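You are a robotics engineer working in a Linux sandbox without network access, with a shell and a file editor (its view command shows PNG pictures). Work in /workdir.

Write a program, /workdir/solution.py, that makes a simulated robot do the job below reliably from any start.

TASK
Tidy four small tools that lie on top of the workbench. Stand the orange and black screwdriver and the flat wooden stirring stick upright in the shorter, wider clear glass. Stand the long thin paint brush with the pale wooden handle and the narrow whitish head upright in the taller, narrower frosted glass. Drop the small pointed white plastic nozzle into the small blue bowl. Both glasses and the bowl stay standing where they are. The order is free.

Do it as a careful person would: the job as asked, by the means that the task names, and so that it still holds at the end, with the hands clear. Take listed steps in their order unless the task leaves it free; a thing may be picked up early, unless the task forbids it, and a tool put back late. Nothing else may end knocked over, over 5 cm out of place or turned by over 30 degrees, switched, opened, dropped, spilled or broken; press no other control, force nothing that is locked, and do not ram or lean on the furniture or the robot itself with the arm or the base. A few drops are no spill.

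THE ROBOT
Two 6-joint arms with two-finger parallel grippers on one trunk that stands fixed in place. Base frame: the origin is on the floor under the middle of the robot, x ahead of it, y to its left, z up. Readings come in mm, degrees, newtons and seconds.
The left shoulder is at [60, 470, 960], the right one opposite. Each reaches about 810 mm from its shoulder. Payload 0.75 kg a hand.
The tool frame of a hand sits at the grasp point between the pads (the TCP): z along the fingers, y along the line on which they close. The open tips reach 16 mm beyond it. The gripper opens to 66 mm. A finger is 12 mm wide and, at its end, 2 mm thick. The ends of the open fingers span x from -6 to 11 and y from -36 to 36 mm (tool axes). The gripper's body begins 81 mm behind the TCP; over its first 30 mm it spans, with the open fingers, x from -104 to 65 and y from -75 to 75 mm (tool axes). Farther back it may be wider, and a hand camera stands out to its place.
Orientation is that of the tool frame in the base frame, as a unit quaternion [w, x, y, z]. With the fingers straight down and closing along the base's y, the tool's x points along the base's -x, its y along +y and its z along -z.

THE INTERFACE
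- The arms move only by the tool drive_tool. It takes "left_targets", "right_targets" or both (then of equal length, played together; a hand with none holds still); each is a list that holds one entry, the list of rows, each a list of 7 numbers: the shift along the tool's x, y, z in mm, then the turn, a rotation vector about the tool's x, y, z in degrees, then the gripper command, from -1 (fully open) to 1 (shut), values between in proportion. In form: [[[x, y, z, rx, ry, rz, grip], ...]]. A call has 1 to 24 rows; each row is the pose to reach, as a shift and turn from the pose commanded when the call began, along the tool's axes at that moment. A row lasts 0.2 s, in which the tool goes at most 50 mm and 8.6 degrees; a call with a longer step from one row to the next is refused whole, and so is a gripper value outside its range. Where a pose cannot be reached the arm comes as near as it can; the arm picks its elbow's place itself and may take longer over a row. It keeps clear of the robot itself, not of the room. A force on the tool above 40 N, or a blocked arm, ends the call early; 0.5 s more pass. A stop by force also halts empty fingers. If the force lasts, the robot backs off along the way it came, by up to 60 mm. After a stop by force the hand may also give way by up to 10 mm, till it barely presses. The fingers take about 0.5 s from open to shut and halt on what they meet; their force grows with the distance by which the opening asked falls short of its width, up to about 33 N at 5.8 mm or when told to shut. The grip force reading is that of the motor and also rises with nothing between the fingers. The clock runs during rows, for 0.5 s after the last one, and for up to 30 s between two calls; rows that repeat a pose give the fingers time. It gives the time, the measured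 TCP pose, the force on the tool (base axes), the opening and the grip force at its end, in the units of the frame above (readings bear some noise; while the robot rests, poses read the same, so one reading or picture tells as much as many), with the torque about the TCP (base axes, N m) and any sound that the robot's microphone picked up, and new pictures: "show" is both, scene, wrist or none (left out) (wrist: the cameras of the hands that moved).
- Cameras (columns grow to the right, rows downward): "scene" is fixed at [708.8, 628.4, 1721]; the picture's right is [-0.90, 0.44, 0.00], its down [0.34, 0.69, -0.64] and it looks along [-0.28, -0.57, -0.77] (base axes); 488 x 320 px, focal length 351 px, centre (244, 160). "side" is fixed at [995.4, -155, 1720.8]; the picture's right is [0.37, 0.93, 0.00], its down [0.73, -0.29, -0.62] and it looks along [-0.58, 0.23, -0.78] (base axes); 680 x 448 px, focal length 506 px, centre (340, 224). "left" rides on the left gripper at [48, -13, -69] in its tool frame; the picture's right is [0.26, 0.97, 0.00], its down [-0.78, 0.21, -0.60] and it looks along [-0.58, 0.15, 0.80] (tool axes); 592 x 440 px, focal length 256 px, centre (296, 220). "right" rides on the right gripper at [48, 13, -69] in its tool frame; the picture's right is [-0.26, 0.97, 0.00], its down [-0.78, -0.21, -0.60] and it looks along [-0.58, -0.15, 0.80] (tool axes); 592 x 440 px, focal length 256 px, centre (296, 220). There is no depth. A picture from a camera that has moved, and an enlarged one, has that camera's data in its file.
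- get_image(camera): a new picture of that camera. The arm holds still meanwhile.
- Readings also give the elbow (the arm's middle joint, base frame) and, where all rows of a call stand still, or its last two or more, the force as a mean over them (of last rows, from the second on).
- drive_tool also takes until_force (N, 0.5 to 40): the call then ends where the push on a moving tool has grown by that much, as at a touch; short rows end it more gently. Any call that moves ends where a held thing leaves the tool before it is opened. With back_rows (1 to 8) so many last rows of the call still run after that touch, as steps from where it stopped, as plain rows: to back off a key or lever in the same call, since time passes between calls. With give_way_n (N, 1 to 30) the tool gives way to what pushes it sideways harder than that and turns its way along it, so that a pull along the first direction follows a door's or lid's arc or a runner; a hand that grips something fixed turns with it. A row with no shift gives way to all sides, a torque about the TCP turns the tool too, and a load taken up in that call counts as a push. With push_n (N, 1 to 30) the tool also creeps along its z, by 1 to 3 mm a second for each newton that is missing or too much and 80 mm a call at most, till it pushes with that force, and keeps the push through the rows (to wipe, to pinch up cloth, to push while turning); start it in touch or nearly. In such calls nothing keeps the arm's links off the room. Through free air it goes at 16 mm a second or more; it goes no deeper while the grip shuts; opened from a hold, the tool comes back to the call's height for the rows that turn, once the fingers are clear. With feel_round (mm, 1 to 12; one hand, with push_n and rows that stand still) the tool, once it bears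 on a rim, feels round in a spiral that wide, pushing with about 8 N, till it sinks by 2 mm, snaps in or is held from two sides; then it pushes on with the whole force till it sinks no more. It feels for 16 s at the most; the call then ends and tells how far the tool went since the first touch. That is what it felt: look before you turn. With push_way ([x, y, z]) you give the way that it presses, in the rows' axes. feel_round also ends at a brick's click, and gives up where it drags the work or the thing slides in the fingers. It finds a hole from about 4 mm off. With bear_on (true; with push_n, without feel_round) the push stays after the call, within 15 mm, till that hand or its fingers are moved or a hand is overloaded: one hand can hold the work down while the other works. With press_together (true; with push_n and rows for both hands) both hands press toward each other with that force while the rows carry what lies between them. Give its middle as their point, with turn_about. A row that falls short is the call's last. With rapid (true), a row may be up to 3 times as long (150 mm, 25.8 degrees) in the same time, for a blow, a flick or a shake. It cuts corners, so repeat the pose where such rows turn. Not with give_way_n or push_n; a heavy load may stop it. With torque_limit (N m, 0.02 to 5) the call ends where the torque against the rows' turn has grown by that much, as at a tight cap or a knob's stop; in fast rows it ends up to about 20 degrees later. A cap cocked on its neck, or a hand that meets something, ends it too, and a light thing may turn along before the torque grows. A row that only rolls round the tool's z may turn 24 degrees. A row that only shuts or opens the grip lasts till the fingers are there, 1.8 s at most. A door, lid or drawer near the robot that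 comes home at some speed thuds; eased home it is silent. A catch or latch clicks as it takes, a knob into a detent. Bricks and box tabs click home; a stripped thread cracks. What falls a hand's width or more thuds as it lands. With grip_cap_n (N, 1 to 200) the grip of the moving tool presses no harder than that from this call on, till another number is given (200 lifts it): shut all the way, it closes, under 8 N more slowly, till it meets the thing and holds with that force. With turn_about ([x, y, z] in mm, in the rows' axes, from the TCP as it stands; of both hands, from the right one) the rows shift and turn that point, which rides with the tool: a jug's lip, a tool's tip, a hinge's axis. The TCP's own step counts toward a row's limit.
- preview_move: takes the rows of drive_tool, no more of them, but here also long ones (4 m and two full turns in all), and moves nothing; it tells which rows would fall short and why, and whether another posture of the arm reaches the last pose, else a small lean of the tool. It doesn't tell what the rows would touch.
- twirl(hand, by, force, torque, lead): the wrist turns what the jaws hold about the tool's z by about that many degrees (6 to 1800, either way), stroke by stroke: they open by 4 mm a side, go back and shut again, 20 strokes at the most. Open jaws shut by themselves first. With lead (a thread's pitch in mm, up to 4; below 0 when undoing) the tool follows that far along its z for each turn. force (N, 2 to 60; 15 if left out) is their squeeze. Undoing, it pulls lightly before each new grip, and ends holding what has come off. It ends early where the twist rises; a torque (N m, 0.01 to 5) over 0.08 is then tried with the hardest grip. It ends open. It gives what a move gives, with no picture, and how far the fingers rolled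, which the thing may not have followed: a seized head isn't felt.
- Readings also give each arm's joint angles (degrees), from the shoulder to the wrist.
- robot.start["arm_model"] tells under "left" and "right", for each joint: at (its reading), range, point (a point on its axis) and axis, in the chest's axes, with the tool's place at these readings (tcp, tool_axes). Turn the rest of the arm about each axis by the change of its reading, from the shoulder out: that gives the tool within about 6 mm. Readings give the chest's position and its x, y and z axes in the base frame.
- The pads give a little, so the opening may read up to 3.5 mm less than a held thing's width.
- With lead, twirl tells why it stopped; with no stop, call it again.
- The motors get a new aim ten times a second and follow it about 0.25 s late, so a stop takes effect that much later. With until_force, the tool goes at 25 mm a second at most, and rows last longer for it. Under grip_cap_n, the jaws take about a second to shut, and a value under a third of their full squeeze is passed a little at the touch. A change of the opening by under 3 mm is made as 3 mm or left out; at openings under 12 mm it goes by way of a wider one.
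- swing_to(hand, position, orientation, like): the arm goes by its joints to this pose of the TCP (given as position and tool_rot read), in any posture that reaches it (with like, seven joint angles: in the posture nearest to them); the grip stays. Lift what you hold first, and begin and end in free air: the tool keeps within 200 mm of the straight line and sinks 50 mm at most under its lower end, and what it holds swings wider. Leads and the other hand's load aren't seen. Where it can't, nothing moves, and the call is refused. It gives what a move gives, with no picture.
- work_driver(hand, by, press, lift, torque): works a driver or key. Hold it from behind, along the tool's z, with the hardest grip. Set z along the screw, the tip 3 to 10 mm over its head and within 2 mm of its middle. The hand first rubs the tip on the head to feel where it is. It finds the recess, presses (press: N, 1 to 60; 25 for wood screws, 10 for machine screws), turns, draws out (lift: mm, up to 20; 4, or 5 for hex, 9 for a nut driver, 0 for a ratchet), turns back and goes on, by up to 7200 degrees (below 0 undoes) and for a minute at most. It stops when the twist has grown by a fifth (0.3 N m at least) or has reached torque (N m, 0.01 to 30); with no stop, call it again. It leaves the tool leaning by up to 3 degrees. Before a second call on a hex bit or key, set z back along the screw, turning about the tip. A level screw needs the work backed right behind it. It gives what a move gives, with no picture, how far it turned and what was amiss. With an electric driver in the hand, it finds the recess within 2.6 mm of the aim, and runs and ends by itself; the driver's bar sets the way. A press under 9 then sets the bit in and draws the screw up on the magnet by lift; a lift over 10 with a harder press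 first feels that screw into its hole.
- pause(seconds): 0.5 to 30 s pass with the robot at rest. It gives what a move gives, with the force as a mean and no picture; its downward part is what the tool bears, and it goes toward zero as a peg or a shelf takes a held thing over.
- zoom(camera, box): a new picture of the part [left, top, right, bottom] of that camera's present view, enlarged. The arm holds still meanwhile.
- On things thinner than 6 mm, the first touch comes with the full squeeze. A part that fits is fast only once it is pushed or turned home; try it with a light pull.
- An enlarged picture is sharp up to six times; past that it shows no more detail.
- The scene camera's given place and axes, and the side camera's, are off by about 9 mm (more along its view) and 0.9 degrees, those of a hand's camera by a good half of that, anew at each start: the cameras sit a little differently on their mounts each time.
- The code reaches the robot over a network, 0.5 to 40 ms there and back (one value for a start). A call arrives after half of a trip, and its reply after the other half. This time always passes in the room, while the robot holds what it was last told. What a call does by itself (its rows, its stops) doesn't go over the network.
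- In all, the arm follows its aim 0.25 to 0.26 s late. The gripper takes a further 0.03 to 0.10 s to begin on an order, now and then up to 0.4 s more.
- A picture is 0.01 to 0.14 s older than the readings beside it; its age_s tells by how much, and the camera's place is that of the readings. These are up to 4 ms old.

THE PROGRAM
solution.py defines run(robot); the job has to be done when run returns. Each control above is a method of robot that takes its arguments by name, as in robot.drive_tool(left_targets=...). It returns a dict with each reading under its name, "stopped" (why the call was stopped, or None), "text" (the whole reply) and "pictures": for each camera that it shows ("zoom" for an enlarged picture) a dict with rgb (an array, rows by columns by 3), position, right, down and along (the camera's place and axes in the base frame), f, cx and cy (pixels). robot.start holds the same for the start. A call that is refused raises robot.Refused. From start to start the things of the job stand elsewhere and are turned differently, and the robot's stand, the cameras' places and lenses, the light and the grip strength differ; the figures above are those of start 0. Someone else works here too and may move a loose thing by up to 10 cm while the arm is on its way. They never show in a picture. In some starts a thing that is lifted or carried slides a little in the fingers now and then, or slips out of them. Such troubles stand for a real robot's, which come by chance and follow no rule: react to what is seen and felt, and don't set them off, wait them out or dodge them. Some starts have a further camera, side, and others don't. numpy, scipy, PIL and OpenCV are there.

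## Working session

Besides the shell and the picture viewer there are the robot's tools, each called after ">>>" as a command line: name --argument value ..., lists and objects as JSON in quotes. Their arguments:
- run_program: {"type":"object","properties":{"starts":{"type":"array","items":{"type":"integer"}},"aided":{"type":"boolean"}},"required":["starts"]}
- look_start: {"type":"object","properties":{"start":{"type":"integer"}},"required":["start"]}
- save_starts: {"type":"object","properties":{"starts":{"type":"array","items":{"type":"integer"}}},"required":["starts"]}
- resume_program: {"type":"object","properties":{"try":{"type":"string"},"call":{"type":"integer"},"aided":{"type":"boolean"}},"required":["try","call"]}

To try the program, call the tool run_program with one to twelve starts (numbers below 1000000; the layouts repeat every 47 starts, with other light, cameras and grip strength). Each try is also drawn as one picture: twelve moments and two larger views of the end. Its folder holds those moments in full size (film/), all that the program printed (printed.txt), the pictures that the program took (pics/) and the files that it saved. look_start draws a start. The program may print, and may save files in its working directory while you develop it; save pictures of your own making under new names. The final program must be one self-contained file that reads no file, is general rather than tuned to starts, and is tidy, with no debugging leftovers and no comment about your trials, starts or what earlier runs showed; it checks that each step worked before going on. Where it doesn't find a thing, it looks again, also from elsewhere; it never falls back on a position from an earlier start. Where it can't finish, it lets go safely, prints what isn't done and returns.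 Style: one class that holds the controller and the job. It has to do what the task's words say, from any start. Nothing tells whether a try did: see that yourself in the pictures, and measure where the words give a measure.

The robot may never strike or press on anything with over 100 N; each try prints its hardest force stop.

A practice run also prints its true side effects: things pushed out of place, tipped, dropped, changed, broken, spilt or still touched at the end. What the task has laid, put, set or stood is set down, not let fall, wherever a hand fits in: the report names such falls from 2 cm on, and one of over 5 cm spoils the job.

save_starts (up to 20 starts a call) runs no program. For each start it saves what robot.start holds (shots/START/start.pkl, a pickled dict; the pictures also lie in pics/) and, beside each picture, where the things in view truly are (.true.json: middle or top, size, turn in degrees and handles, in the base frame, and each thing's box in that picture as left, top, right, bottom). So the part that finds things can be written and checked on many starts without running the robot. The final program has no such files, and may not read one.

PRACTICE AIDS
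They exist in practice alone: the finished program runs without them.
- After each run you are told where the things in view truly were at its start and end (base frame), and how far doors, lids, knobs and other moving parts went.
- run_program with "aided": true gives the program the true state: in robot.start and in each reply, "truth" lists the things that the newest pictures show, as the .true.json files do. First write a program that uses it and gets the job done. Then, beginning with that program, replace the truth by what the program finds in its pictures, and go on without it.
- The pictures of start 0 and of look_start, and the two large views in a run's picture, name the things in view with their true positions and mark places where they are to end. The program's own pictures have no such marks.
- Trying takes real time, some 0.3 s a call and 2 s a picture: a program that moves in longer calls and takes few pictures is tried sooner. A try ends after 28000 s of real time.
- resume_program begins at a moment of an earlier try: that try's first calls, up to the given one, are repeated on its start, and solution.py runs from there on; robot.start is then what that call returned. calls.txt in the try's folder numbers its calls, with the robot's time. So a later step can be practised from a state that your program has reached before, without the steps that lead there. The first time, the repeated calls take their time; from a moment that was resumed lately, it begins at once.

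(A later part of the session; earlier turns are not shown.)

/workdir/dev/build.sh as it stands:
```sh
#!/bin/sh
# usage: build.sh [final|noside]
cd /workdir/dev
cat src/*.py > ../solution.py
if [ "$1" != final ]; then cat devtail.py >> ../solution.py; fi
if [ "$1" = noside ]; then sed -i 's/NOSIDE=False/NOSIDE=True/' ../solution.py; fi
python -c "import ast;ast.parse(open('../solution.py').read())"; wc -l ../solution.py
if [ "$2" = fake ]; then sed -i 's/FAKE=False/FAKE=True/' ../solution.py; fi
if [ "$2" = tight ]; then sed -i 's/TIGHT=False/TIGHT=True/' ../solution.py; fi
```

```bash
cd /workdir; python dev/sum.py 033; for s in 1507 1518 1533; do echo == $s; grep -v -E "align|travel|settle" runs/033_start$s/dev.log | grep -B4 -A3 -E ">>> (the .* (has been|meets|is not|was stopped)|looking)" | cut -c1-210; done
```

```text
1507 held err/q br4/0.41 no17/0.16 sc4/0.59 st2/0.58 views 2 | first bo80 fr52 cl67 br72 sc66 st70 no86 | in br40 no50 sc59 st61 | F30 noalign 5
1511 held err/q br3/0.45 no8/0.34 sc3/0.62 st2/0.55 views 2 | first bo83 fr57 cl60 br73 sc73 st74 no87 | in br54 no77 sc55 st48 | F24 noalign 5
1518 held err/q br2/0.43 no8/0.29 sc2/0.62 st4/0.55 views 2 | first bo85 fr53 cl70 br72 sc73 st71 no90 | in br50 no76 sc69 st54 | F26 noalign 2
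1525 held err/q br2/0.43 no7/0.20 sc5/0.59 st2/0.52 views 2 | first bo85 fr62 cl61 br72 sc64 st74 no91 | in br53 no77 sc57 st53 | F34 noalign 6
1533 held err/q br1/0.47 no7/0.32 sc5/0.63 st2/0.61 views 2 | first bo83 fr46 cl55 br66 sc43 st65 no88 | in br40 no54 sc58 st59 | F34 noalign 7
== 1507
[157 t200 c47]   has_moved stick False 21 q0.69/s1.4 [ 0.3 -0.5 -0. ] 2
[157 t200 c47]   has_moved bowl False  q0.69/s1.5 [ 0.2  0.1 -0. ] 2
[157 t200 c47]   has_moved clear glass False  q0.63/s1.3 [ 0.1 -0.   0.1] 2
[164 t205 c48]   has_moved stick True 22 q0.25/s1.3 q0.25/s1.3 [-2.1  0.5 -0.1] 2
[164 t205 c48] >>> the stick has been moved
[165 t207 c48]   grip right 81.0 -> 66.0 0.1 tcp [499.6 -64.3 927.9]
[177 t219 c49] find bowl True   q0.69/s1.6 err [10. -3. -0.] tilt 0 true [639.0, -188.0, 902.0] tilt 0 z [880.0, 924.0]
[177 t219 c49] find frosted glass True   q0.54/s1.5 err [ 4.  0. -1.] tilt 0 true [648.0, 188.0, 938.0] tilt 0 z [880.0, 995.0]
--
[217 t264 c57]   has_moved clear glass False  q0.71/s1.6 [-0.   0.2  0. ] 2
[217 t264 c57]   load True 29 ice q 0.63 d [ 1. -1. -0.] [ 0. -0.  0.] foot [-29.  -6. 137.] err [ 5.  0. -0.] w22.8
[225 t267 c58]   has_moved clear glass False  q0.70/s1.6 [-0.  0.  0.] 2
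[225 t267 c58]   load True 30 ice q 0.63 d [ 0.  1. -2.] [1. 0. 0.] foot [-25.  -7. 107.] err [ 6. -0. -1.] w22.8
[226 t270 c58] >>> the stick meets something on its way down
[231 t274 c58]   has_moved clear glass False  q0.70/s1.6 [ 0.1 -0.   0.1] 2
[241 t281 c59]   has_moved clear glass False  q0.72/s1.6 [-0.   0.   0.1] 2
[241 t281 c59]   load True 31 ice q 0.61 d [ 3. -1.  2.] [ 0. -1. -1.] foot [-26. -15. 137.] err [ 5.  0. -0.] w22.8
--
[289 t320 c64] find brush True   q0.69/s1.6 err [ 2. -1. -0.] tilt 75 true [460.0, 309.0, 922.0] tilt 75 z [871.0, 973.0]
[289 t320 c65] find screwdriver True done 36 q0.26/s0.9 q0.59/s1.1 q0.52/s1.0 q0.61/s0.9 q0.33/s1.0 err [9. 2. 4.] tilt 11 true [617.0, 34.0, 992.0] tilt 91 z [889.0, 1096.0]
[289 t320 c65] find stick True done 37 q0.61/s1.6 err [5. 2. 2.] tilt 11 true [574.0, -2.0, 1030.0] tilt 102 z [892.0, 1167.0]
[289 t320 c67] find nozzle False  38 q0.37/s3.8 q0.37/s3.6 q0.54/s2.9 q0.40/s3.6 q0.37/s3.8 q0.37/s3.6   true [636.0, -196.0, 892.0] tilt 1 z [884.0, 900.0]
[289 t320 c67] >>> looking again for nozzle
[293 t329 c68] find nozzle True done 39 q0.52/s4.8 q0.47/s4.5 q0.52/s4.9 q0.46/s4.7 q0.57/s4.7 err [ 8. -0.  1.] tilt 101 true [636.0, -196.0, 892.0] tilt 1 z [884.0, 900.0]
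[295 t336 c72] plan brush ('left', np.float64(0.5), 'at', array([  0.,   0., 142.]), 'z', [-0.94, -0.0, -0.34], 'x', [-0.3, 0.0, 0.9], False, array([0., 0., 0.]))
[295 t336 c72] PICK brush
== 1518
[274 t280 c65]   load True 38 eci q 0.51 d [-1.  1. -1.] [ 0.  0. -0.] foot [ -5.  -1. 124.] err [ 5. -4.  1.] w15.5
[281 t282 c65]   has_moved frosted glass False  q0.39/s1.4 [-0.1 -0.2 -0.2] 2
[281 t282 c66]   load True 39 eci q 0.48 0.48 d [0. 1. 1.] [-0. -0.  0.] foot [-3. -0. 84.] err [ 4. -4.  2.] w15.5
[288 t286 c67]   has_moved frosted glass True 40 q0.29/s1.3 [-1.   3.7 -0. ] 2
[288 t286 c67] >>> the frosted glass is not where it was
[304 t295 c68] find frosted glass True   q0.44/s2.4 err [ 4. -4. -1.] tilt 0 true [608.0, 343.0, 938.0] tilt 0 z [880.0, 995.0]
[308 t297 c69]   has_moved frosted glass False  q0.40/s1.3 [-0.3 -0.   0.1] 2
[316 t299 c70]   has_moved frosted glass False  q0.44/s1.3 [ 0.   0.1 -0.4] 2
== 1533
[26 t50 c27]   has_moved bowl False  q0.77/s1.1 [-0.8 -0.1 -0.1] 2
[31 t54 c27]   has_moved nozzle False 3 q0.89/s2.8 [ 0.2  0.3 -0.2] 2
[32 t56 c27]   grip right 40 -> 40.0 0.0 tcp [ 449.1 -135.8  932.6]
[34 t60 c27]   grip right 0 -> 15.0 14.1 tcp [ 450.6 -137.6  896. ]
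[35 t62 c27] >>> the right hand was stopped: stopped in row 6 (right hand): the held thing left the tool; the commanded pose is now the measured one
[36 t64 c27]   grip right 40 -> 40.0 0.2 tcp [ 449.3 -137.1  950.3]
[39 t71 c27]   grip right 66.0 -> 66.0 0.1 tcp [ 249.4 -472.3 1199.9]
[47 t77 c28] find bowl True   q0.77/s2.6 err [ 1.  3. -0.] tilt 0 true [684.0, -156.0, 902.0] tilt 0 z [880.0, 924.0]
--
[189 t249 c61]   has_moved frosted glass False  q0.54/s1.1 [ 0.2 -0.1  0.1] 2
[193 t252 c62]   has_moved screwdriver False 23 q0.60/s1.4 [ 0.  -0.1 -0.5] 2
[194 t253 c62]   grip left 28 -> 28.0 0.1 tcp [501.8 221.4 934.7]
[198 t258 c62]   grip left 0 -> 5.2 23.4 tcp [500.2 225.9 896. ]
[199 t261 c62] >>> the left hand was stopped: stopped in row 9 (left hand): the held thing left the tool; the commanded pose is now the measured one
[200 t262 c62]   grip left 28 -> 28.0 0.1 tcp [505.  226.2 980.1]
[203 t269 c62]   grip left 66.0 -> 66.0 0.0 tcp [ 246.9  473.6 1199.5]
[211 t275 c63] find bowl True   q0.78/s2.6 err [4. 3. 0.] tilt 0 true [684.0, -156.0, 902.0] tilt 0 z [880.0, 924.0]
```

```bash
cd /workdir/dev; sh build.sh final; cmp ../solution.py /tmp/final.py && echo same; grep -n -i -E "dev|debug|truth|pickle|open\(|imwrite|trial|start [0-9]" ../solution.py; tail -4 ../solution.py; cp ../solution.py /workdir/dev/final_v9.py
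```

```text
1749 ../solution.py
same


def run(robot):
    Tidier(robot).run()
```

>>> run_program --starts '[36,37,38,39,40,41,42,43,44,45,46]' --aided false

```text
start 36: the program ran to its end; ended at 338 s after 355 calls; force stops 0; side effects: none; picture: runs/034_start36/film.png
truly, at the start (base frame, mm): sash brush middle [410.0, 407.0, 930.0], turned -179.0 degrees; frosted glass middle [610.0, 370.0, 938.0], turned -87.0 degrees; cross screwdriver middle [448.0, 305.0, 895.0], turned 24.0 degrees; drinking glass middle [531.0, 111.0, 929.0], turned 118.0 degrees; stirring stick middle [409.0, 35.0, 882.0], turned 179.0 degrees; cartridge nozzle middle [380.0, -68.0, 887.0], turned 30.0 degrees; small bowl middle [563.0, -96.0, 902.0], turned 146.0 degrees; cordless driver bit middle [370.0, 462.0, 908.0], turned to -0.5 degrees (shut 0.0, open 360.0); cordless driver direction switch middle [496.0, 448.0, 907.0], slid to 0.0 (shut 0.0, open 14.0); cordless driver trigger middle [447.0, 526.0, 909.0], slid to -0.0 (shut 0.0, open 8.0); cordless driver middle [459.0, 535.0, 909.0], turned -170.0 degrees
truly, at the end (base frame, mm): sash brush middle [625.0, 382.0, 1027.0], turned 126.0 degrees; frosted glass middle [610.0, 370.0, 938.0], turned -87.0 degrees; cross screwdriver middle [532.0, 112.0, 993.0], turned -173.0 degrees; drinking glass middle [531.0, 111.0, 929.0], turned 118.0 degrees; stirring stick middle [497.0, 107.0, 1031.0], turned -172.0 degrees; cartridge nozzle middle [555.0, -101.0, 892.0], turned -122.0 degrees; small bowl middle [563.0, -96.0, 902.0], turned 146.0 degrees; cordless driver bit middle [370.0, 462.0, 908.0], turned to -0.5 degrees (shut 0.0, open 360.0); cordless driver trigger middle [447.0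, 526.0, 909.0], slid to -0.0 (shut 0.0, open 8.0); cordless driver middle [459.0, 535.0, 909.0], turned -170.0 degrees; cordless driver direction switch middle [496.0, 448.0, 907.0], slid to 0.0 (shut 0.0, open 14.0); battery pack A middle [457.0, 643.0, 911.0], turned -170.0 degrees
truly, parts that move: cordless driver bit turns from 0 (shut) to 360 (open) degrees: -0.5 at the start, -0.5 to -0.5 on the way, -0.5 at the end; cordless driver direction switch slides from 0 (shut) to 14 (open) mm: 0 at the start, 0 to 0 on the way, 0 at the end; cordless driver trigger slides from 0 (shut) to 8 (open) mm: -0 at the start, -0 to -0 on the way, -0 at the end; heat gun switch slides from 0 (shut) to 14 (open) mm: 0 at the start, 0 to 0 on the way, 0 at the end; battery pack A latch turns from 0 (shut) to 60 (open) degrees: 0 at the start, 0 to 0 on the way, 0 at the end
the nozzle is in the bowl
the screwdriver is in the clear glass
the stick is in the clear glass
the brush is in the frosted glass

start 37: the program ran to its end; ended at 427 s after 451 calls; force stops 0; side effects: none; picture: runs/034_start37/film.png
truly, at the start (base frame, mm): sash brush middle [459.0, 360.0, 922.0], turned -178.0 degrees; frosted glass middle [601.0, 232.0, 938.0], turned 70.0 degrees; cross screwdriver middle [520.0, 150.0, 895.0], turned 0.0 degrees; drinking glass middle [472.0, 63.0, 929.0], turned 80.0 degrees; stirring stick middle [520.0, -10.0, 882.0], turned 0.0 degrees; cartridge nozzle middle [397.0, -69.0, 887.0], turned -63.0 degrees; small bowl middle [659.0, -158.0, 902.0], turned -116.0 degrees; cordless driver bit middle [420.0, 412.0, 908.0], turned to -0.5 degrees (shut 0.0, open 360.0)
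truly, at the end (base frame, mm): sash brush middle [606.0, 251.0, 1028.0], turned 106.0 degrees; frosted glass middle [601.0, 232.0, 938.0], turned 70.0 degrees; cross screwdriver middle [473.0, 63.0, 993.0], turned -180.0 degrees; drinking glass middle [472.0, 63.0, 929.0], turned 80.0 degrees; stirring stick middle [435.0, 75.0, 1029.0], turned -18.0 degrees; cartridge nozzle middle [657.0, -167.0, 892.0], turned -164.0 degrees; small bowl middle [659.0, -158.0, 902.0], turned -116.0 degrees; cordless driver bit middle [420.0, 412.0, 908.0], turned to -0.5 degrees (shut 0.0, open 360.0); cordless driver trigger middle [497.0, 476.0, 909.0], slid to -0.0 (shut 0.0, open 8.0); cordless driver middle [509.0, 485.0, 909.0], turned -170.0 degrees; battery pack A middle [507.0, 593.0, 911.0], turned -170.0 degrees; cordless driver direction switch middle [546.0, 398.0, 907.0], slid to 0.0 (shut 0.0, open 14.0); battery pack A latch middle [547.0, 603.0, 911.0], turned to 0.0 degrees (shut 0.0, open 60.0)
truly, parts that move: cordless driver bit turns from 0 (shut) to 360 (open) degrees: -0.5 at the start, -0.5 to -0.5 on the way, -0.5 at the end; cordless driver trigger slides from 0 (shut) to 8 (open) mm: -0 at the start, -0 to -0 on the way, -0 at the end; cordless driver direction switch slides from 0 (shut) to 14 (open) mm: 0 at the start, 0 to 0 on the way, 0 at the end; battery pack A latch turns from 0 (shut) to 60 (open) degrees: 0 at the start, 0 to 0 on the way, 0 at the end; heat gun switch slides from 0 (shut) to 14 (open) mm: 0 at the start, 0 to 0 on the way, 0 at the end
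the screwdriver has been moved
the left hand finds no way to put the screwdriver away
the nozzle is in the bowl
the screwdriver is in the clear glass
the stick is in the clear glass
the brush is in the frosted glass

start 38: the program ran to its end; ended at 424 s after 412 calls; force stops 0; side effects: none; picture: runs/034_start38/film.png
truly, at the start (base frame, mm): sash brush middle [409.0, 410.0, 922.0], turned -178.0 degrees; frosted glass middle [543.0, 372.0, 938.0], turned -163.0 degrees; cross screwdriver middle [349.0, 182.0, 895.0], turned -153.0 degrees; drinking glass middle [534.0, 111.0, 929.0], turned -99.0 degrees; stirring stick middle [470.0, 40.0, 882.0], turned 0.0 degrees; cartridge nozzle middle [410.0, -88.0, 887.0], turned -80.0 degrees; small bowl middle [591.0, -64.0, 902.0], turned 84.0 degrees; cordless driver bit middle [370.0, 462.0, 908.0], turned to -0.5 degrees (shut 0.0, open 360.0); cordless driver direction switch middle [496.0, 448.0, 907.0], slid to 0.0 (shut 0.0, open 14.0)
truly, at the end (base frame, mm): sash brush middle [556.0, 386.0, 1028.0], turned 131.0 degrees; frosted glass middle [543.0, 372.0, 938.0], turned -163.0 degrees; cross screwdriver middle [538.0, 110.0, 993.0], turned -171.0 degrees; drinking glass middle [534.0, 111.0, 929.0], turned -99.0 degrees; stirring stick middle [494.0, 113.0, 1028.0], turned -2.0 degrees; cartridge nozzle middle [598.0, -49.0, 893.0], turned -2.0 degrees; small bowl middle [591.0, -64.0, 902.0], turned 84.0 degrees; cordless driver bit middle [370.0, 462.0, 908.0], turned to -0.5 degrees (shut 0.0, open 360.0); cordless driver trigger middle [447.0, 526.0, 909.0], slid to -0.0 (shut 0.0, open 8.0); cordless driver middle [459.0, 535.0, 909.0], turned -170.0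 degrees; cordless driver direction switch middle [496.0, 448.0, 907.0], slid to 0.0 (shut 0.0, open 14.0); battery pack A middle [457.0, 643.0, 911.0], turned -170.0 degrees; battery pack A latch middle [497.0, 653.0, 911.0], turned to 0.0 degrees (shut 0.0, open 60.0)
truly, parts that move: cordless driver bit turns from 0 (shut) to 360 (open) degrees: -0.5 at the start, -0.5 to -0.5 on the way, -0.5 at the end; cordless driver direction switch slides from 0 (shut) to 14 (open) mm: 0 at the start, 0 to 0 on the way, 0 at the end; cordless driver trigger slides from 0 (shut) to 8 (open) mm: -0 at the start, -0 to -0 on the way, -0 at the end; battery pack A latch turns from 0 (shut) to 60 (open) degrees: 0 at the start, 0 to 0 on the way, 0 at the end; heat gun switch slides from 0 (shut) to 14 (open) mm: 0 at the start, 0 to 0 on the way, 0 at the end
the left hand was stopped: stopped in row 5 (left hand): the held thing left the tool; the commanded pose is now the measured one
looking again for stick
looking again for stick
the nozzle is in the bowl
the screwdriver is in the clear glass
the stick is in the clear glass
the brush is in the frosted glass

start 39: the program ran to its end; ended at 354 s after 342 calls; force stops 0; side effects: none; picture: runs/034_start39/film.png
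truly, at the start (base frame, mm): sash brush middle [460.0, 310.0, 922.0], turned -178.0 degrees; frosted glass middle [535.0, 240.0, 938.0], turned 141.0 degrees; cross screwdriver middle [384.0, 105.0, 895.0], turned -159.0 degrees; drinking glass middle [641.0, 117.0, 929.0], turned -74.0 degrees; stirring stick middle [496.0, 7.0, 882.0], turned 0.0 degrees; cartridge nozzle middle [484.0, -234.0, 887.0], turned -43.0 degrees; small bowl middle [662.0, -213.0, 902.0], turned 19.0 degrees; cordless driver bit middle [420.0, 362.0, 908.0], turned to -0.5 degrees (shut 0.0, open 360.0)
truly, at the end (base frame, mm): sash brush middle [516.0, 244.0, 1028.0], turned 114.0 degrees; frosted glass middle [535.0, 240.0, 938.0], turned 141.0 degrees; cross screwdriver middle [642.0, 118.0, 993.0], turned 177.0 degrees; drinking glass middle [641.0, 117.0, 929.0], turned -74.0 degrees; stirring stick middle [602.0, 124.0, 1029.0], turned -14.0 degrees; cartridge nozzle middle [656.0, -216.0, 891.0], turned -158.0 degrees; small bowl middle [662.0, -213.0, 902.0], turned 19.0 degrees; cordless driver bit middle [420.0, 362.0, 908.0], turned to -0.5 degrees (shut 0.0, open 360.0); cordless driver trigger middle [497.0, 426.0, 909.0], slid to -0.0 (shut 0.0, open 8.0); battery pack A middle [507.0, 543.0, 911.0], turned -170.0 degrees; cordless driver middle [510.0, 434.0, 909.0], turned -170.0 degrees; cordless driver direction switch middle [546.0, 348.0, 907.0], slid to 0.0 (shut 0.0, open 14.0)
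truly, parts that move: cordless driver bit turns from 0 (shut) to 360 (open) degrees: -0.5 at the start, -0.5 to -0.5 on the way, -0.5 at the end; cordless driver trigger slides from 0 (shut) to 8 (open) mm: -0 at the start, -0 to -0 on the way, -0 at the end; cordless driver direction switch slides from 0 (shut) to 14 (open) mm: 0 at the start, 0 to 0 on the way, 0 at the end; heat gun switch slides from 0 (shut) to 14 (open) mm: 0 at the start, 0 to 0 on the way, 0 at the end
the nozzle is in the bowl
the screwdriver is in the clear glass
the stick is in the clear glass
the brush is in the frosted glass

start 40: the program ran to its end; ended at 356 s after 363 calls; force stops 0; side effects: none; picture: runs/034_start40/film.png
truly, at the start (base frame, mm): sash brush middle [460.0, 310.0, 922.0], turned -178.0 degrees; frosted glass middle [532.0, 179.0, 938.0], turned 52.0 degrees; cross screwdriver middle [381.0, 84.0, 895.0], turned -11.0 degrees; drinking glass middle [566.0, 62.0, 929.0], turned -116.0 degrees; stirring stick middle [483.0, -22.0, 882.0], turned -179.0 degrees; cartridge nozzle middle [412.0, -186.0, 887.0], turned -97.0 degrees; small bowl middle [612.0, -174.0, 902.0], turned 13.0 degrees; cordless driver bit middle [420.0, 362.0, 908.0], turned to -0.5 degrees (shut 0.0, open 360.0)
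truly, at the end (base frame, mm): sash brush middle [519.0, 193.0, 1028.0], turned 10.0 degrees; frosted glass middle [532.0, 179.0, 938.0], turned 52.0 degrees; cross screwdriver middle [569.0, 62.0, 993.0], turned -180.0 degrees; drinking glass middle [566.0, 62.0, 929.0], turned -116.0 degrees; stirring stick middle [528.0, 74.0, 1029.0], turned 163.0 degrees; cartridge nozzle middle [612.0, -160.0, 891.0], turned 169.0 degrees; small bowl middle [612.0, -174.0, 902.0], turned 13.0 degrees; cordless driver bit middle [420.0, 362.0, 908.0], turned to -0.5 degrees (shut 0.0, open 360.0); cordless driver trigger middle [497.0, 426.0, 909.0], slid to -0.0 (shut 0.0, open 8.0); battery pack A middle [507.0, 543.0, 911.0], turned -170.0 degrees; cordless driver middle [510.0, 434.0, 909.0], turned -170.0 degrees; cordless driver direction switch middle [546.0, 348.0, 907.0], slid to 0.0 (shut 0.0, open 14.0)
truly, parts that move: cordless driver bit turns from 0 (shut) to 360 (open) degrees: -0.5 at the start, -0.5 to -0.5 on the way, -0.5 at the end; cordless driver trigger slides from 0 (shut) to 8 (open) mm: -0 at the start, -0 to -0 on the way, -0 at the end; cordless driver direction switch slides from 0 (shut) to 14 (open) mm: 0 at the start, 0 to 0 on the way, 0 at the end; battery pack A latch turns from 0 (shut) to 60 (open) degrees: 0 at the start, 0 to 0 on the way, 0 at the end; heat gun switch slides from 0 (shut) to 14 (open) mm: 0 at the start, 0 to 0 on the way, 0 at the end
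the nozzle is in the bowl
the screwdriver is in the clear glass
the stick is in the clear glass
the brush is in the frosted glass

start 41: the program ran to its end; ended at 344 s after 343 calls; force stops 0; side effects: none; picture: runs/034_start41/film.png
truly, at the start (base frame, mm): sash brush middle [356.0, 359.0, 922.0], turned 179.0 degrees; frosted glass middle [542.0, 317.0, 938.0], turned 75.0 degrees; cross screwdriver middle [320.0, 155.0, 895.0], turned -136.0 degrees; drinking glass middle [458.0, 82.0, 929.0], turned -2.0 degrees; stirring stick middle [430.0, -10.0, 882.0], turned 176.0 degrees; cartridge nozzle middle [389.0, -76.0, 887.0], turned -108.0 degrees; small bowl middle [534.0, -158.0, 902.0], turned 103.0 degrees; cordless driver bit middle [320.0, 412.0, 908.0], turned to -0.5 degrees (shut 0.0, open 360.0); cordless driver direction switch middle [446.0, 398.0, 907.0], slid to 0.0 (shut 0.0, open 14.0); cordless driver trigger middle [397.0, 476.0, 909.0], slid to -0.0 (shut 0.0, open 8.0); cordless driver middle [409.0, 485.0, 909.0], turned -170.0 degrees
truly, at the end (base frame, mm): sash brush middle [524.0, 323.0, 1027.0], turned 117.0 degrees; frosted glass middle [542.0, 317.0, 938.0], turned 75.0 degrees; cross screwdriver middle [459.0, 80.0, 993.0], turned -171.0 degrees; drinking glass middle [458.0, 82.0, 929.0], turned -1.0 degrees; stirring stick middle [426.0, 82.0, 1032.0], turned 178.0 degrees; cartridge nozzle middle [544.0, -167.0, 889.0], turned -106.0 degrees; small bowl middle [534.0, -158.0, 902.0], turned 103.0 degrees; cordless driver bit middle [320.0, 412.0, 908.0], turned to -0.5 degrees (shut 0.0, open 360.0); cordless driver trigger middle [397.0, 476.0, 909.0], slid to -0.0 (shut 0.0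, open 8.0); cordless driver middle [409.0, 485.0, 909.0], turned -170.0 degrees; battery pack A middle [407.0, 593.0, 911.0], turned -170.0 degrees; cordless driver direction switch middle [446.0, 398.0, 907.0], slid to 0.0 (shut 0.0, open 14.0); battery pack A latch middle [447.0, 603.0, 911.0], turned to 0.0 degrees (shut 0.0, open 60.0)
truly, parts that move: cordless driver bit turns from 0 (shut) to 360 (open) degrees: -0.5 at the start, -0.5 to -0.5 on the way, -0.5 at the end; cordless driver direction switch slides from 0 (shut) to 14 (open) mm: 0 at the start, 0 to 0 on the way, 0 at the end; cordless driver trigger slides from 0 (shut) to 8 (open) mm: -0 at the start, -0 to -0 on the way, -0 at the end; battery pack A latch turns from 0 (shut) to 60 (open) degrees: 0 at the start, 0 to 0 on the way, 0 at the end; heat gun switch slides from 0 (shut) to 14 (open) mm: 0 at the start, 0 to 0 on the way, 0 at the end
the nozzle is in the bowl
the screwdriver is in the clear glass
the stick is in the clear glass
the brush is in the frosted glass

start 42: the program ran to its end; ended at 346 s after 369 calls; force stops 0; side effects: none; picture: runs/034_start42/film.png
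truly, at the start (base frame, mm): sash brush middle [459.0, 410.0, 922.0], turned -178.0 degrees; frosted glass middle [611.0, 328.0, 938.0], turned -113.0 degrees; cross screwdriver middle [442.0, 246.0, 895.0], turned -61.0 degrees; drinking glass middle [571.0, 148.0, 929.0], turned 90.0 degrees; stirring stick middle [509.0, 45.0, 882.0], turned -3.0 degrees; cartridge nozzle middle [421.0, -86.0, 887.0], turned -176.0 degrees; small bowl middle [693.0, -82.0, 902.0], turned 2.0 degrees; cordless driver bit middle [420.0, 462.0, 908.0], turned to -0.5 degrees (shut 0.0, open 360.0); cordless driver direction switch middle [546.0, 448.0, 907.0], slid to 0.0 (shut 0.0, open 14.0); cordless driver trigger middle [497.0, 526.0, 909.0], slid to -0.0 (shut 0.0, open 8.0); cordless driver middle [509.0, 535.0, 909.0], turned -170.0 degrees
truly, at the end (base frame, mm): sash brush middle [600.0, 343.0, 1028.0], turned 113.0 degrees; frosted glass middle [611.0, 328.0, 938.0], turned -113.0 degrees; cross screwdriver middle [573.0, 150.0, 993.0], turned -169.0 degrees; drinking glass middle [571.0, 148.0, 929.0], turned 90.0 degrees; stirring stick middle [531.0, 142.0, 1029.0], turned 11.0 degrees; cartridge nozzle middle [688.0, -83.0, 889.0], turned 125.0 degrees; small bowl middle [693.0, -82.0, 902.0], turned 2.0 degrees; cordless driver bit middle [420.0, 462.0, 908.0], turned to -0.5 degrees (shut 0.0, open 360.0); cordless driver trigger middle [497.0, 526.0, 909.0], slid to -0.0 (shut 0.0, open 8.0); cordless driver middle [509.0, 535.0, 909.0], turned -170.0 degrees; cordless driver direction switch middle [546.0, 448.0, 907.0], slid to 0.0 (shut 0.0, open 14.0); battery pack A middle [507.0, 643.0, 911.0], turned -170.0 degrees
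truly, parts that move: cordless driver bit turns from 0 (shut) to 360 (open) degrees: -0.5 at the start, -0.5 to -0.5 on the way, -0.5 at the end; cordless driver direction switch slides from 0 (shut) to 14 (open) mm: 0 at the start, 0 to 0 on the way, 0 at the end; cordless driver trigger slides from 0 (shut) to 8 (open) mm: -0 at the start, -0 to -0 on the way, -0 at the end; heat gun switch slides from 0 (shut) to 14 (open) mm: 0 at the start, 0 to 0 on the way, 0 at the end; battery pack A latch turns from 0 (shut) to 60 (open) degrees: 0 at the start, 0 to 0 on the way, 0 at the end
the nozzle is in the bowl
the screwdriver is in the clear glass
the stick is in the clear glass
the brush is in the frosted glass

start 43: the program ran to its end; ended at 596 s after 449 calls; force stops 0; side effects: none; picture: runs/034_start43/film.png
truly, at the start (base frame, mm): sash brush middle [459.0, 360.0, 922.0], turned -178.0 degrees; frosted glass middle [605.0, 336.0, 938.0], turned -165.0 degrees; cross screwdriver middle [479.0, 180.0, 895.0], turned 161.0 degrees; drinking glass middle [544.0, 78.0, 929.0], turned -94.0 degrees; stirring stick middle [488.0, -4.0, 882.0], turned -178.0 degrees; cartridge nozzle middle [356.0, -128.0, 887.0], turned 178.0 degrees; small bowl middle [659.0, -119.0, 902.0], turned -67.0 degrees; cordless driver bit middle [420.0, 412.0, 908.0], turned to -0.5 degrees (shut 0.0, open 360.0)
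truly, at the end (base frame, mm): sash brush middle [584.0, 329.0, 1026.0], turned 120.0 degrees; frosted glass middle [605.0, 336.0, 938.0], turned -165.0 degrees; cross screwdriver middle [553.0, 78.0, 993.0], turned 5.0 degrees; drinking glass middle [544.0, 78.0, 929.0], turned -93.0 degrees; stirring stick middle [505.0, 84.0, 1029.0], turned 170.0 degrees; cartridge nozzle middle [661.0, -130.0, 889.0], turned -145.0 degrees; small bowl middle [659.0, -119.0, 902.0], turned -67.0 degrees; cordless driver bit middle [420.0, 412.0, 908.0], turned to -0.5 degrees (shut 0.0, open 360.0); cordless driver trigger middle [497.0, 476.0, 909.0], slid to -0.0 (shut 0.0, open 8.0); cordless driver middle [509.0, 485.0, 909.0], turned -170.0 degrees; battery pack A middle [507.0, 593.0, 911.0], turned -170.0 degrees; cordless driver direction switch middle [546.0, 398.0, 907.0], slid to 0.0 (shut 0.0, open 14.0)
truly, parts that move: cordless driver bit turns from 0 (shut) to 360 (open) degrees: -0.5 at the start, -0.5 to -0.5 on the way, -0.5 at the end; cordless driver trigger slides from 0 (shut) to 8 (open) mm: -0 at the start, -0 to -0 on the way, -0 at the end; cordless driver direction switch slides from 0 (shut) to 14 (open) mm: 0 at the start, 0 to 0 on the way, 0 at the end; heat gun switch slides from 0 (shut) to 14 (open) mm: 0 at the start, 0 to 0 on the way, 0 at the end; battery pack A latch turns from 0 (shut) to 60 (open) degrees: 0 at the start, 0 to 0 on the way, 0 at the end
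the left hand was stopped: stopped in row 7 (left hand): the held thing left the tool; the commanded pose is now the measured one
looking again for screwdriver
looking again for screwdriver
looking again for screwdriver
looking again for screwdriver
looking again for screwdriver
looking again for screwdriver
looking again for screwdriver
looking again for screwdriver
the nozzle is in the bowl
the screwdriver is in the clear glass
the stick is in the clear glass
the brush is in the frosted glass

start 44: the program ran to its end; ended at 400 s after 409 calls; force stops 0; side effects: none; picture: runs/034_start44/film.png
truly, at the start (base frame, mm): sash brush middle [412.0, 356.0, 930.0], turned -176.0 degrees; frosted glass middle [541.0, 250.0, 938.0], turned -159.0 degrees; cross screwdriver middle [384.0, 233.0, 895.0], turned -111.0 degrees; drinking glass middle [486.0, 60.0, 929.0], turned -12.0 degrees; stirring stick middle [470.0, -10.0, 882.0], turned 0.0 degrees; cartridge nozzle middle [345.0, -58.0, 887.0], turned 2.0 degrees; small bowl middle [688.0, -68.0, 902.0], turned 88.0 degrees; cordless driver bit middle [370.0, 412.0, 908.0], turned to -0.5 degrees (shut 0.0, open 360.0); cordless driver direction switch middle [496.0, 398.0, 907.0], slid to 0.0 (shut 0.0, open 14.0); cordless driver trigger middle [447.0, 476.0, 909.0], slid to -0.0 (shut 0.0, open 8.0); cordless driver middle [459.0, 485.0, 909.0], turned -170.0 degrees
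truly, at the end (base frame, mm): sash brush middle [561.0, 251.0, 1027.0], turned 126.0 degrees; frosted glass middle [541.0, 250.0, 938.0], turned -159.0 degrees; cross screwdriver middle [489.0, 63.0, 993.0], turned 178.0 degrees; drinking glass middle [486.0, 60.0, 929.0], turned -12.0 degrees; stirring stick middle [473.0, 24.0, 1030.0], turned 69.0 degrees; cartridge nozzle middle [686.0, -72.0, 891.0], turned 147.0 degrees; small bowl middle [688.0, -68.0, 902.0], turned 88.0 degrees; cordless driver bit middle [370.0, 412.0, 908.0], turned to -0.5 degrees (shut 0.0, open 360.0); cordless driver trigger middle [447.0, 476.0, 909.0], slid to -0.0 (shut 0.0, open 8.0); cordless driver middle [459.0, 485.0, 909.0], turned -170.0 degrees; battery pack A middle [457.0, 593.0, 911.0], turned -170.0 degrees; cordless driver direction switch middle [496.0, 398.0, 907.0], slid to 0.0 (shut 0.0, open 14.0)
truly, parts that move: cordless driver bit turns from 0 (shut) to 360 (open) degrees: -0.5 at the start, -0.5 to -0.5 on the way, -0.5 at the end; cordless driver direction switch slides from 0 (shut) to 14 (open) mm: 0 at the start, 0 to 0 on the way, 0 at the end; cordless driver trigger slides from 0 (shut) to 8 (open) mm: -0 at the start, -0 to -0 on the way, -0 at the end; battery pack A latch turns from 0 (shut) to 60 (open) degrees: 0 at the start, 0 to 0 on the way, 0 at the end; heat gun switch slides from 0 (shut) to 14 (open) mm: 0 at the start, 0 to 0 on the way, 0 at the end
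the screwdriver has been moved
the nozzle is in the bowl
the screwdriver is in the clear glass
the stick is in the clear glass
the brush is in the frosted glass

start 45: the program ran to its end; ended at 376 s after 363 calls; force stops 0; side effects: none; picture: runs/034_start45/film.png
truly, at the start (base frame, mm): sash brush middle [459.0, 310.0, 922.0], turned -178.0 degrees; frosted glass middle [637.0, 278.0, 938.0], turned 159.0 degrees; cross screwdriver middle [590.0, 152.0, 895.0], turned -145.0 degrees; drinking glass middle [588.0, 5.0, 929.0], turned 108.0 degrees; stirring stick middle [453.0, -42.0, 882.0], turned -91.0 degrees; cartridge nozzle middle [395.0, -221.0, 887.0], turned 90.0 degrees; small bowl middle [661.0, -169.0, 902.0], turned 80.0 degrees; cordless driver bit middle [420.0, 362.0, 908.0], turned to -0.5 degrees (shut 0.0, open 360.0)
truly, at the end (base frame, mm): sash brush middle [621.0, 289.0, 1028.0], turned 116.0 degrees; frosted glass middle [637.0, 278.0, 938.0], turned 159.0 degrees; cross screwdriver middle [602.0, 22.0, 993.0], turned 45.0 degrees; drinking glass middle [588.0, 5.0, 929.0], turned 108.0 degrees; stirring stick middle [574.0, -31.0, 1029.0], turned -111.0 degrees; cartridge nozzle middle [653.0, -175.0, 890.0], turned -122.0 degrees; small bowl middle [661.0, -169.0, 902.0], turned 80.0 degrees; cordless driver bit middle [420.0, 362.0, 908.0], turned to -0.5 degrees (shut 0.0, open 360.0); cordless driver trigger middle [497.0, 426.0, 909.0], slid to -0.0 (shut 0.0, open 8.0); battery pack A middle [507.0, 543.0, 911.0], turned -170.0 degrees; cordless driver middle [509.0, 435.0, 909.0], turned -170.0 degrees; battery pack A latch middle [547.0, 553.0, 911.0], turned to 0.0 degrees (shut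 0.0, open 60.0); cordless driver direction switch middle [546.0, 348.0, 907.0], slid to 0.0 (shut 0.0, open 14.0)
truly, parts that move: cordless driver bit turns from 0 (shut) to 360 (open) degrees: -0.5 at the start, -0.5 to -0.5 on the way, -0.5 at the end; cordless driver trigger slides from 0 (shut) to 8 (open) mm: -0 at the start, -0 to -0 on the way, -0 at the end; battery pack A latch turns from 0 (shut) to 60 (open) degrees: 0 at the start, 0 to 0 on the way, 0 at the end; cordless driver direction switch slides from 0 (shut) to 14 (open) mm: 0 at the start, 0 to 0 on the way, 0 at the end; heat gun switch slides from 0 (shut) to 14 (open) mm: 0 at the start, 0 to 0 on the way, 0 at the end
the screwdriver has been moved
the nozzle is in the bowl
the screwdriver is in the clear glass
the stick is in the clear glass
the brush is in the frosted glass

start 46: the program ran to its end; ended at 340 s after 339 calls; force stops 0; side effects: none; picture: runs/034_start46/film.png
truly, at the start (base frame, mm): sash brush middle [409.0, 410.0, 922.0], turned -178.0 degrees; frosted glass middle [632.0, 371.0, 938.0], turned 29.0 degrees; cross screwdriver middle [497.0, 314.0, 895.0], turned 100.0 degrees; drinking glass middle [404.0, 169.0, 929.0], turned -88.0 degrees; stirring stick middle [470.0, 40.0, 882.0], turned 0.0 degrees; cartridge nozzle middle [361.0, -69.0, 887.0], turned 18.0 degrees; small bowl middle [621.0, -72.0, 902.0], turned -13.0 degrees; cordless driver bit middle [370.0, 462.0, 908.0], turned to -0.5 degrees (shut 0.0, open 360.0); cordless driver direction switch middle [496.0, 448.0, 907.0], slid to 0.0 (shut 0.0, open 14.0); cordless driver trigger middle [447.0, 526.0, 909.0], slid to -0.0 (shut 0.0, open 8.0); cordless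 driver middle [459.0, 535.0, 909.0], turned -170.0 degrees
truly, at the end (base frame, mm): sash brush middle [650.0, 378.0, 1027.0], turned 117.0 degrees; frosted glass middle [632.0, 371.0, 938.0], turned 29.0 degrees; cross screwdriver middle [405.0, 169.0, 993.0], turned -172.0 degrees; drinking glass middle [404.0, 169.0, 929.0], turned -88.0 degrees; stirring stick middle [365.0, 164.0, 1029.0], turned 8.0 degrees; cartridge nozzle middle [608.0, -69.0, 891.0], turned -118.0 degrees; small bowl middle [621.0, -72.0, 902.0], turned -13.0 degrees; cordless driver bit middle [370.0, 462.0, 908.0], turned to -0.5 degrees (shut 0.0, open 360.0); cordless driver trigger middle [447.0, 526.0, 909.0], slid to -0.0 (shut 0.0, open 8.0); cordless driver middle [459.0, 535.0, 909.0], turned -170.0 degrees; cordless driver direction switch middle [496.0, 448.0, 907.0], slid to 0.0 (shut 0.0, open 14.0); battery pack A middle [457.0, 643.0, 911.0], turned -170.0 degrees; battery pack A latch middle [497.0, 653.0, 911.0], turned to 0.0 degrees (shut 0.0, open 60.0)
truly, parts that move: cordless driver bit turns from 0 (shut) to 360 (open) degrees: -0.5 at the start, -0.5 to -0.5 on the way, -0.5 at the end; cordless driver direction switch slides from 0 (shut) to 14 (open) mm: 0 at the start, 0 to 0 on the way, 0 at the end; cordless driver trigger slides from 0 (shut) to 8 (open) mm: -0 at the start, -0 to -0 on the way, -0 at the end; battery pack A latch turns from 0 (shut) to 60 (open) degrees: 0 at the start, 0 to 0 on the way, 0 at the end; heat gun switch slides from 0 (shut) to 14 (open) mm: 0 at the start, 0 to 0 on the way, 0 at the end
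the nozzle is in the bowl
the screwdriver is in the clear glass
the stick is in the clear glass
the brush is in the frosted glass
```

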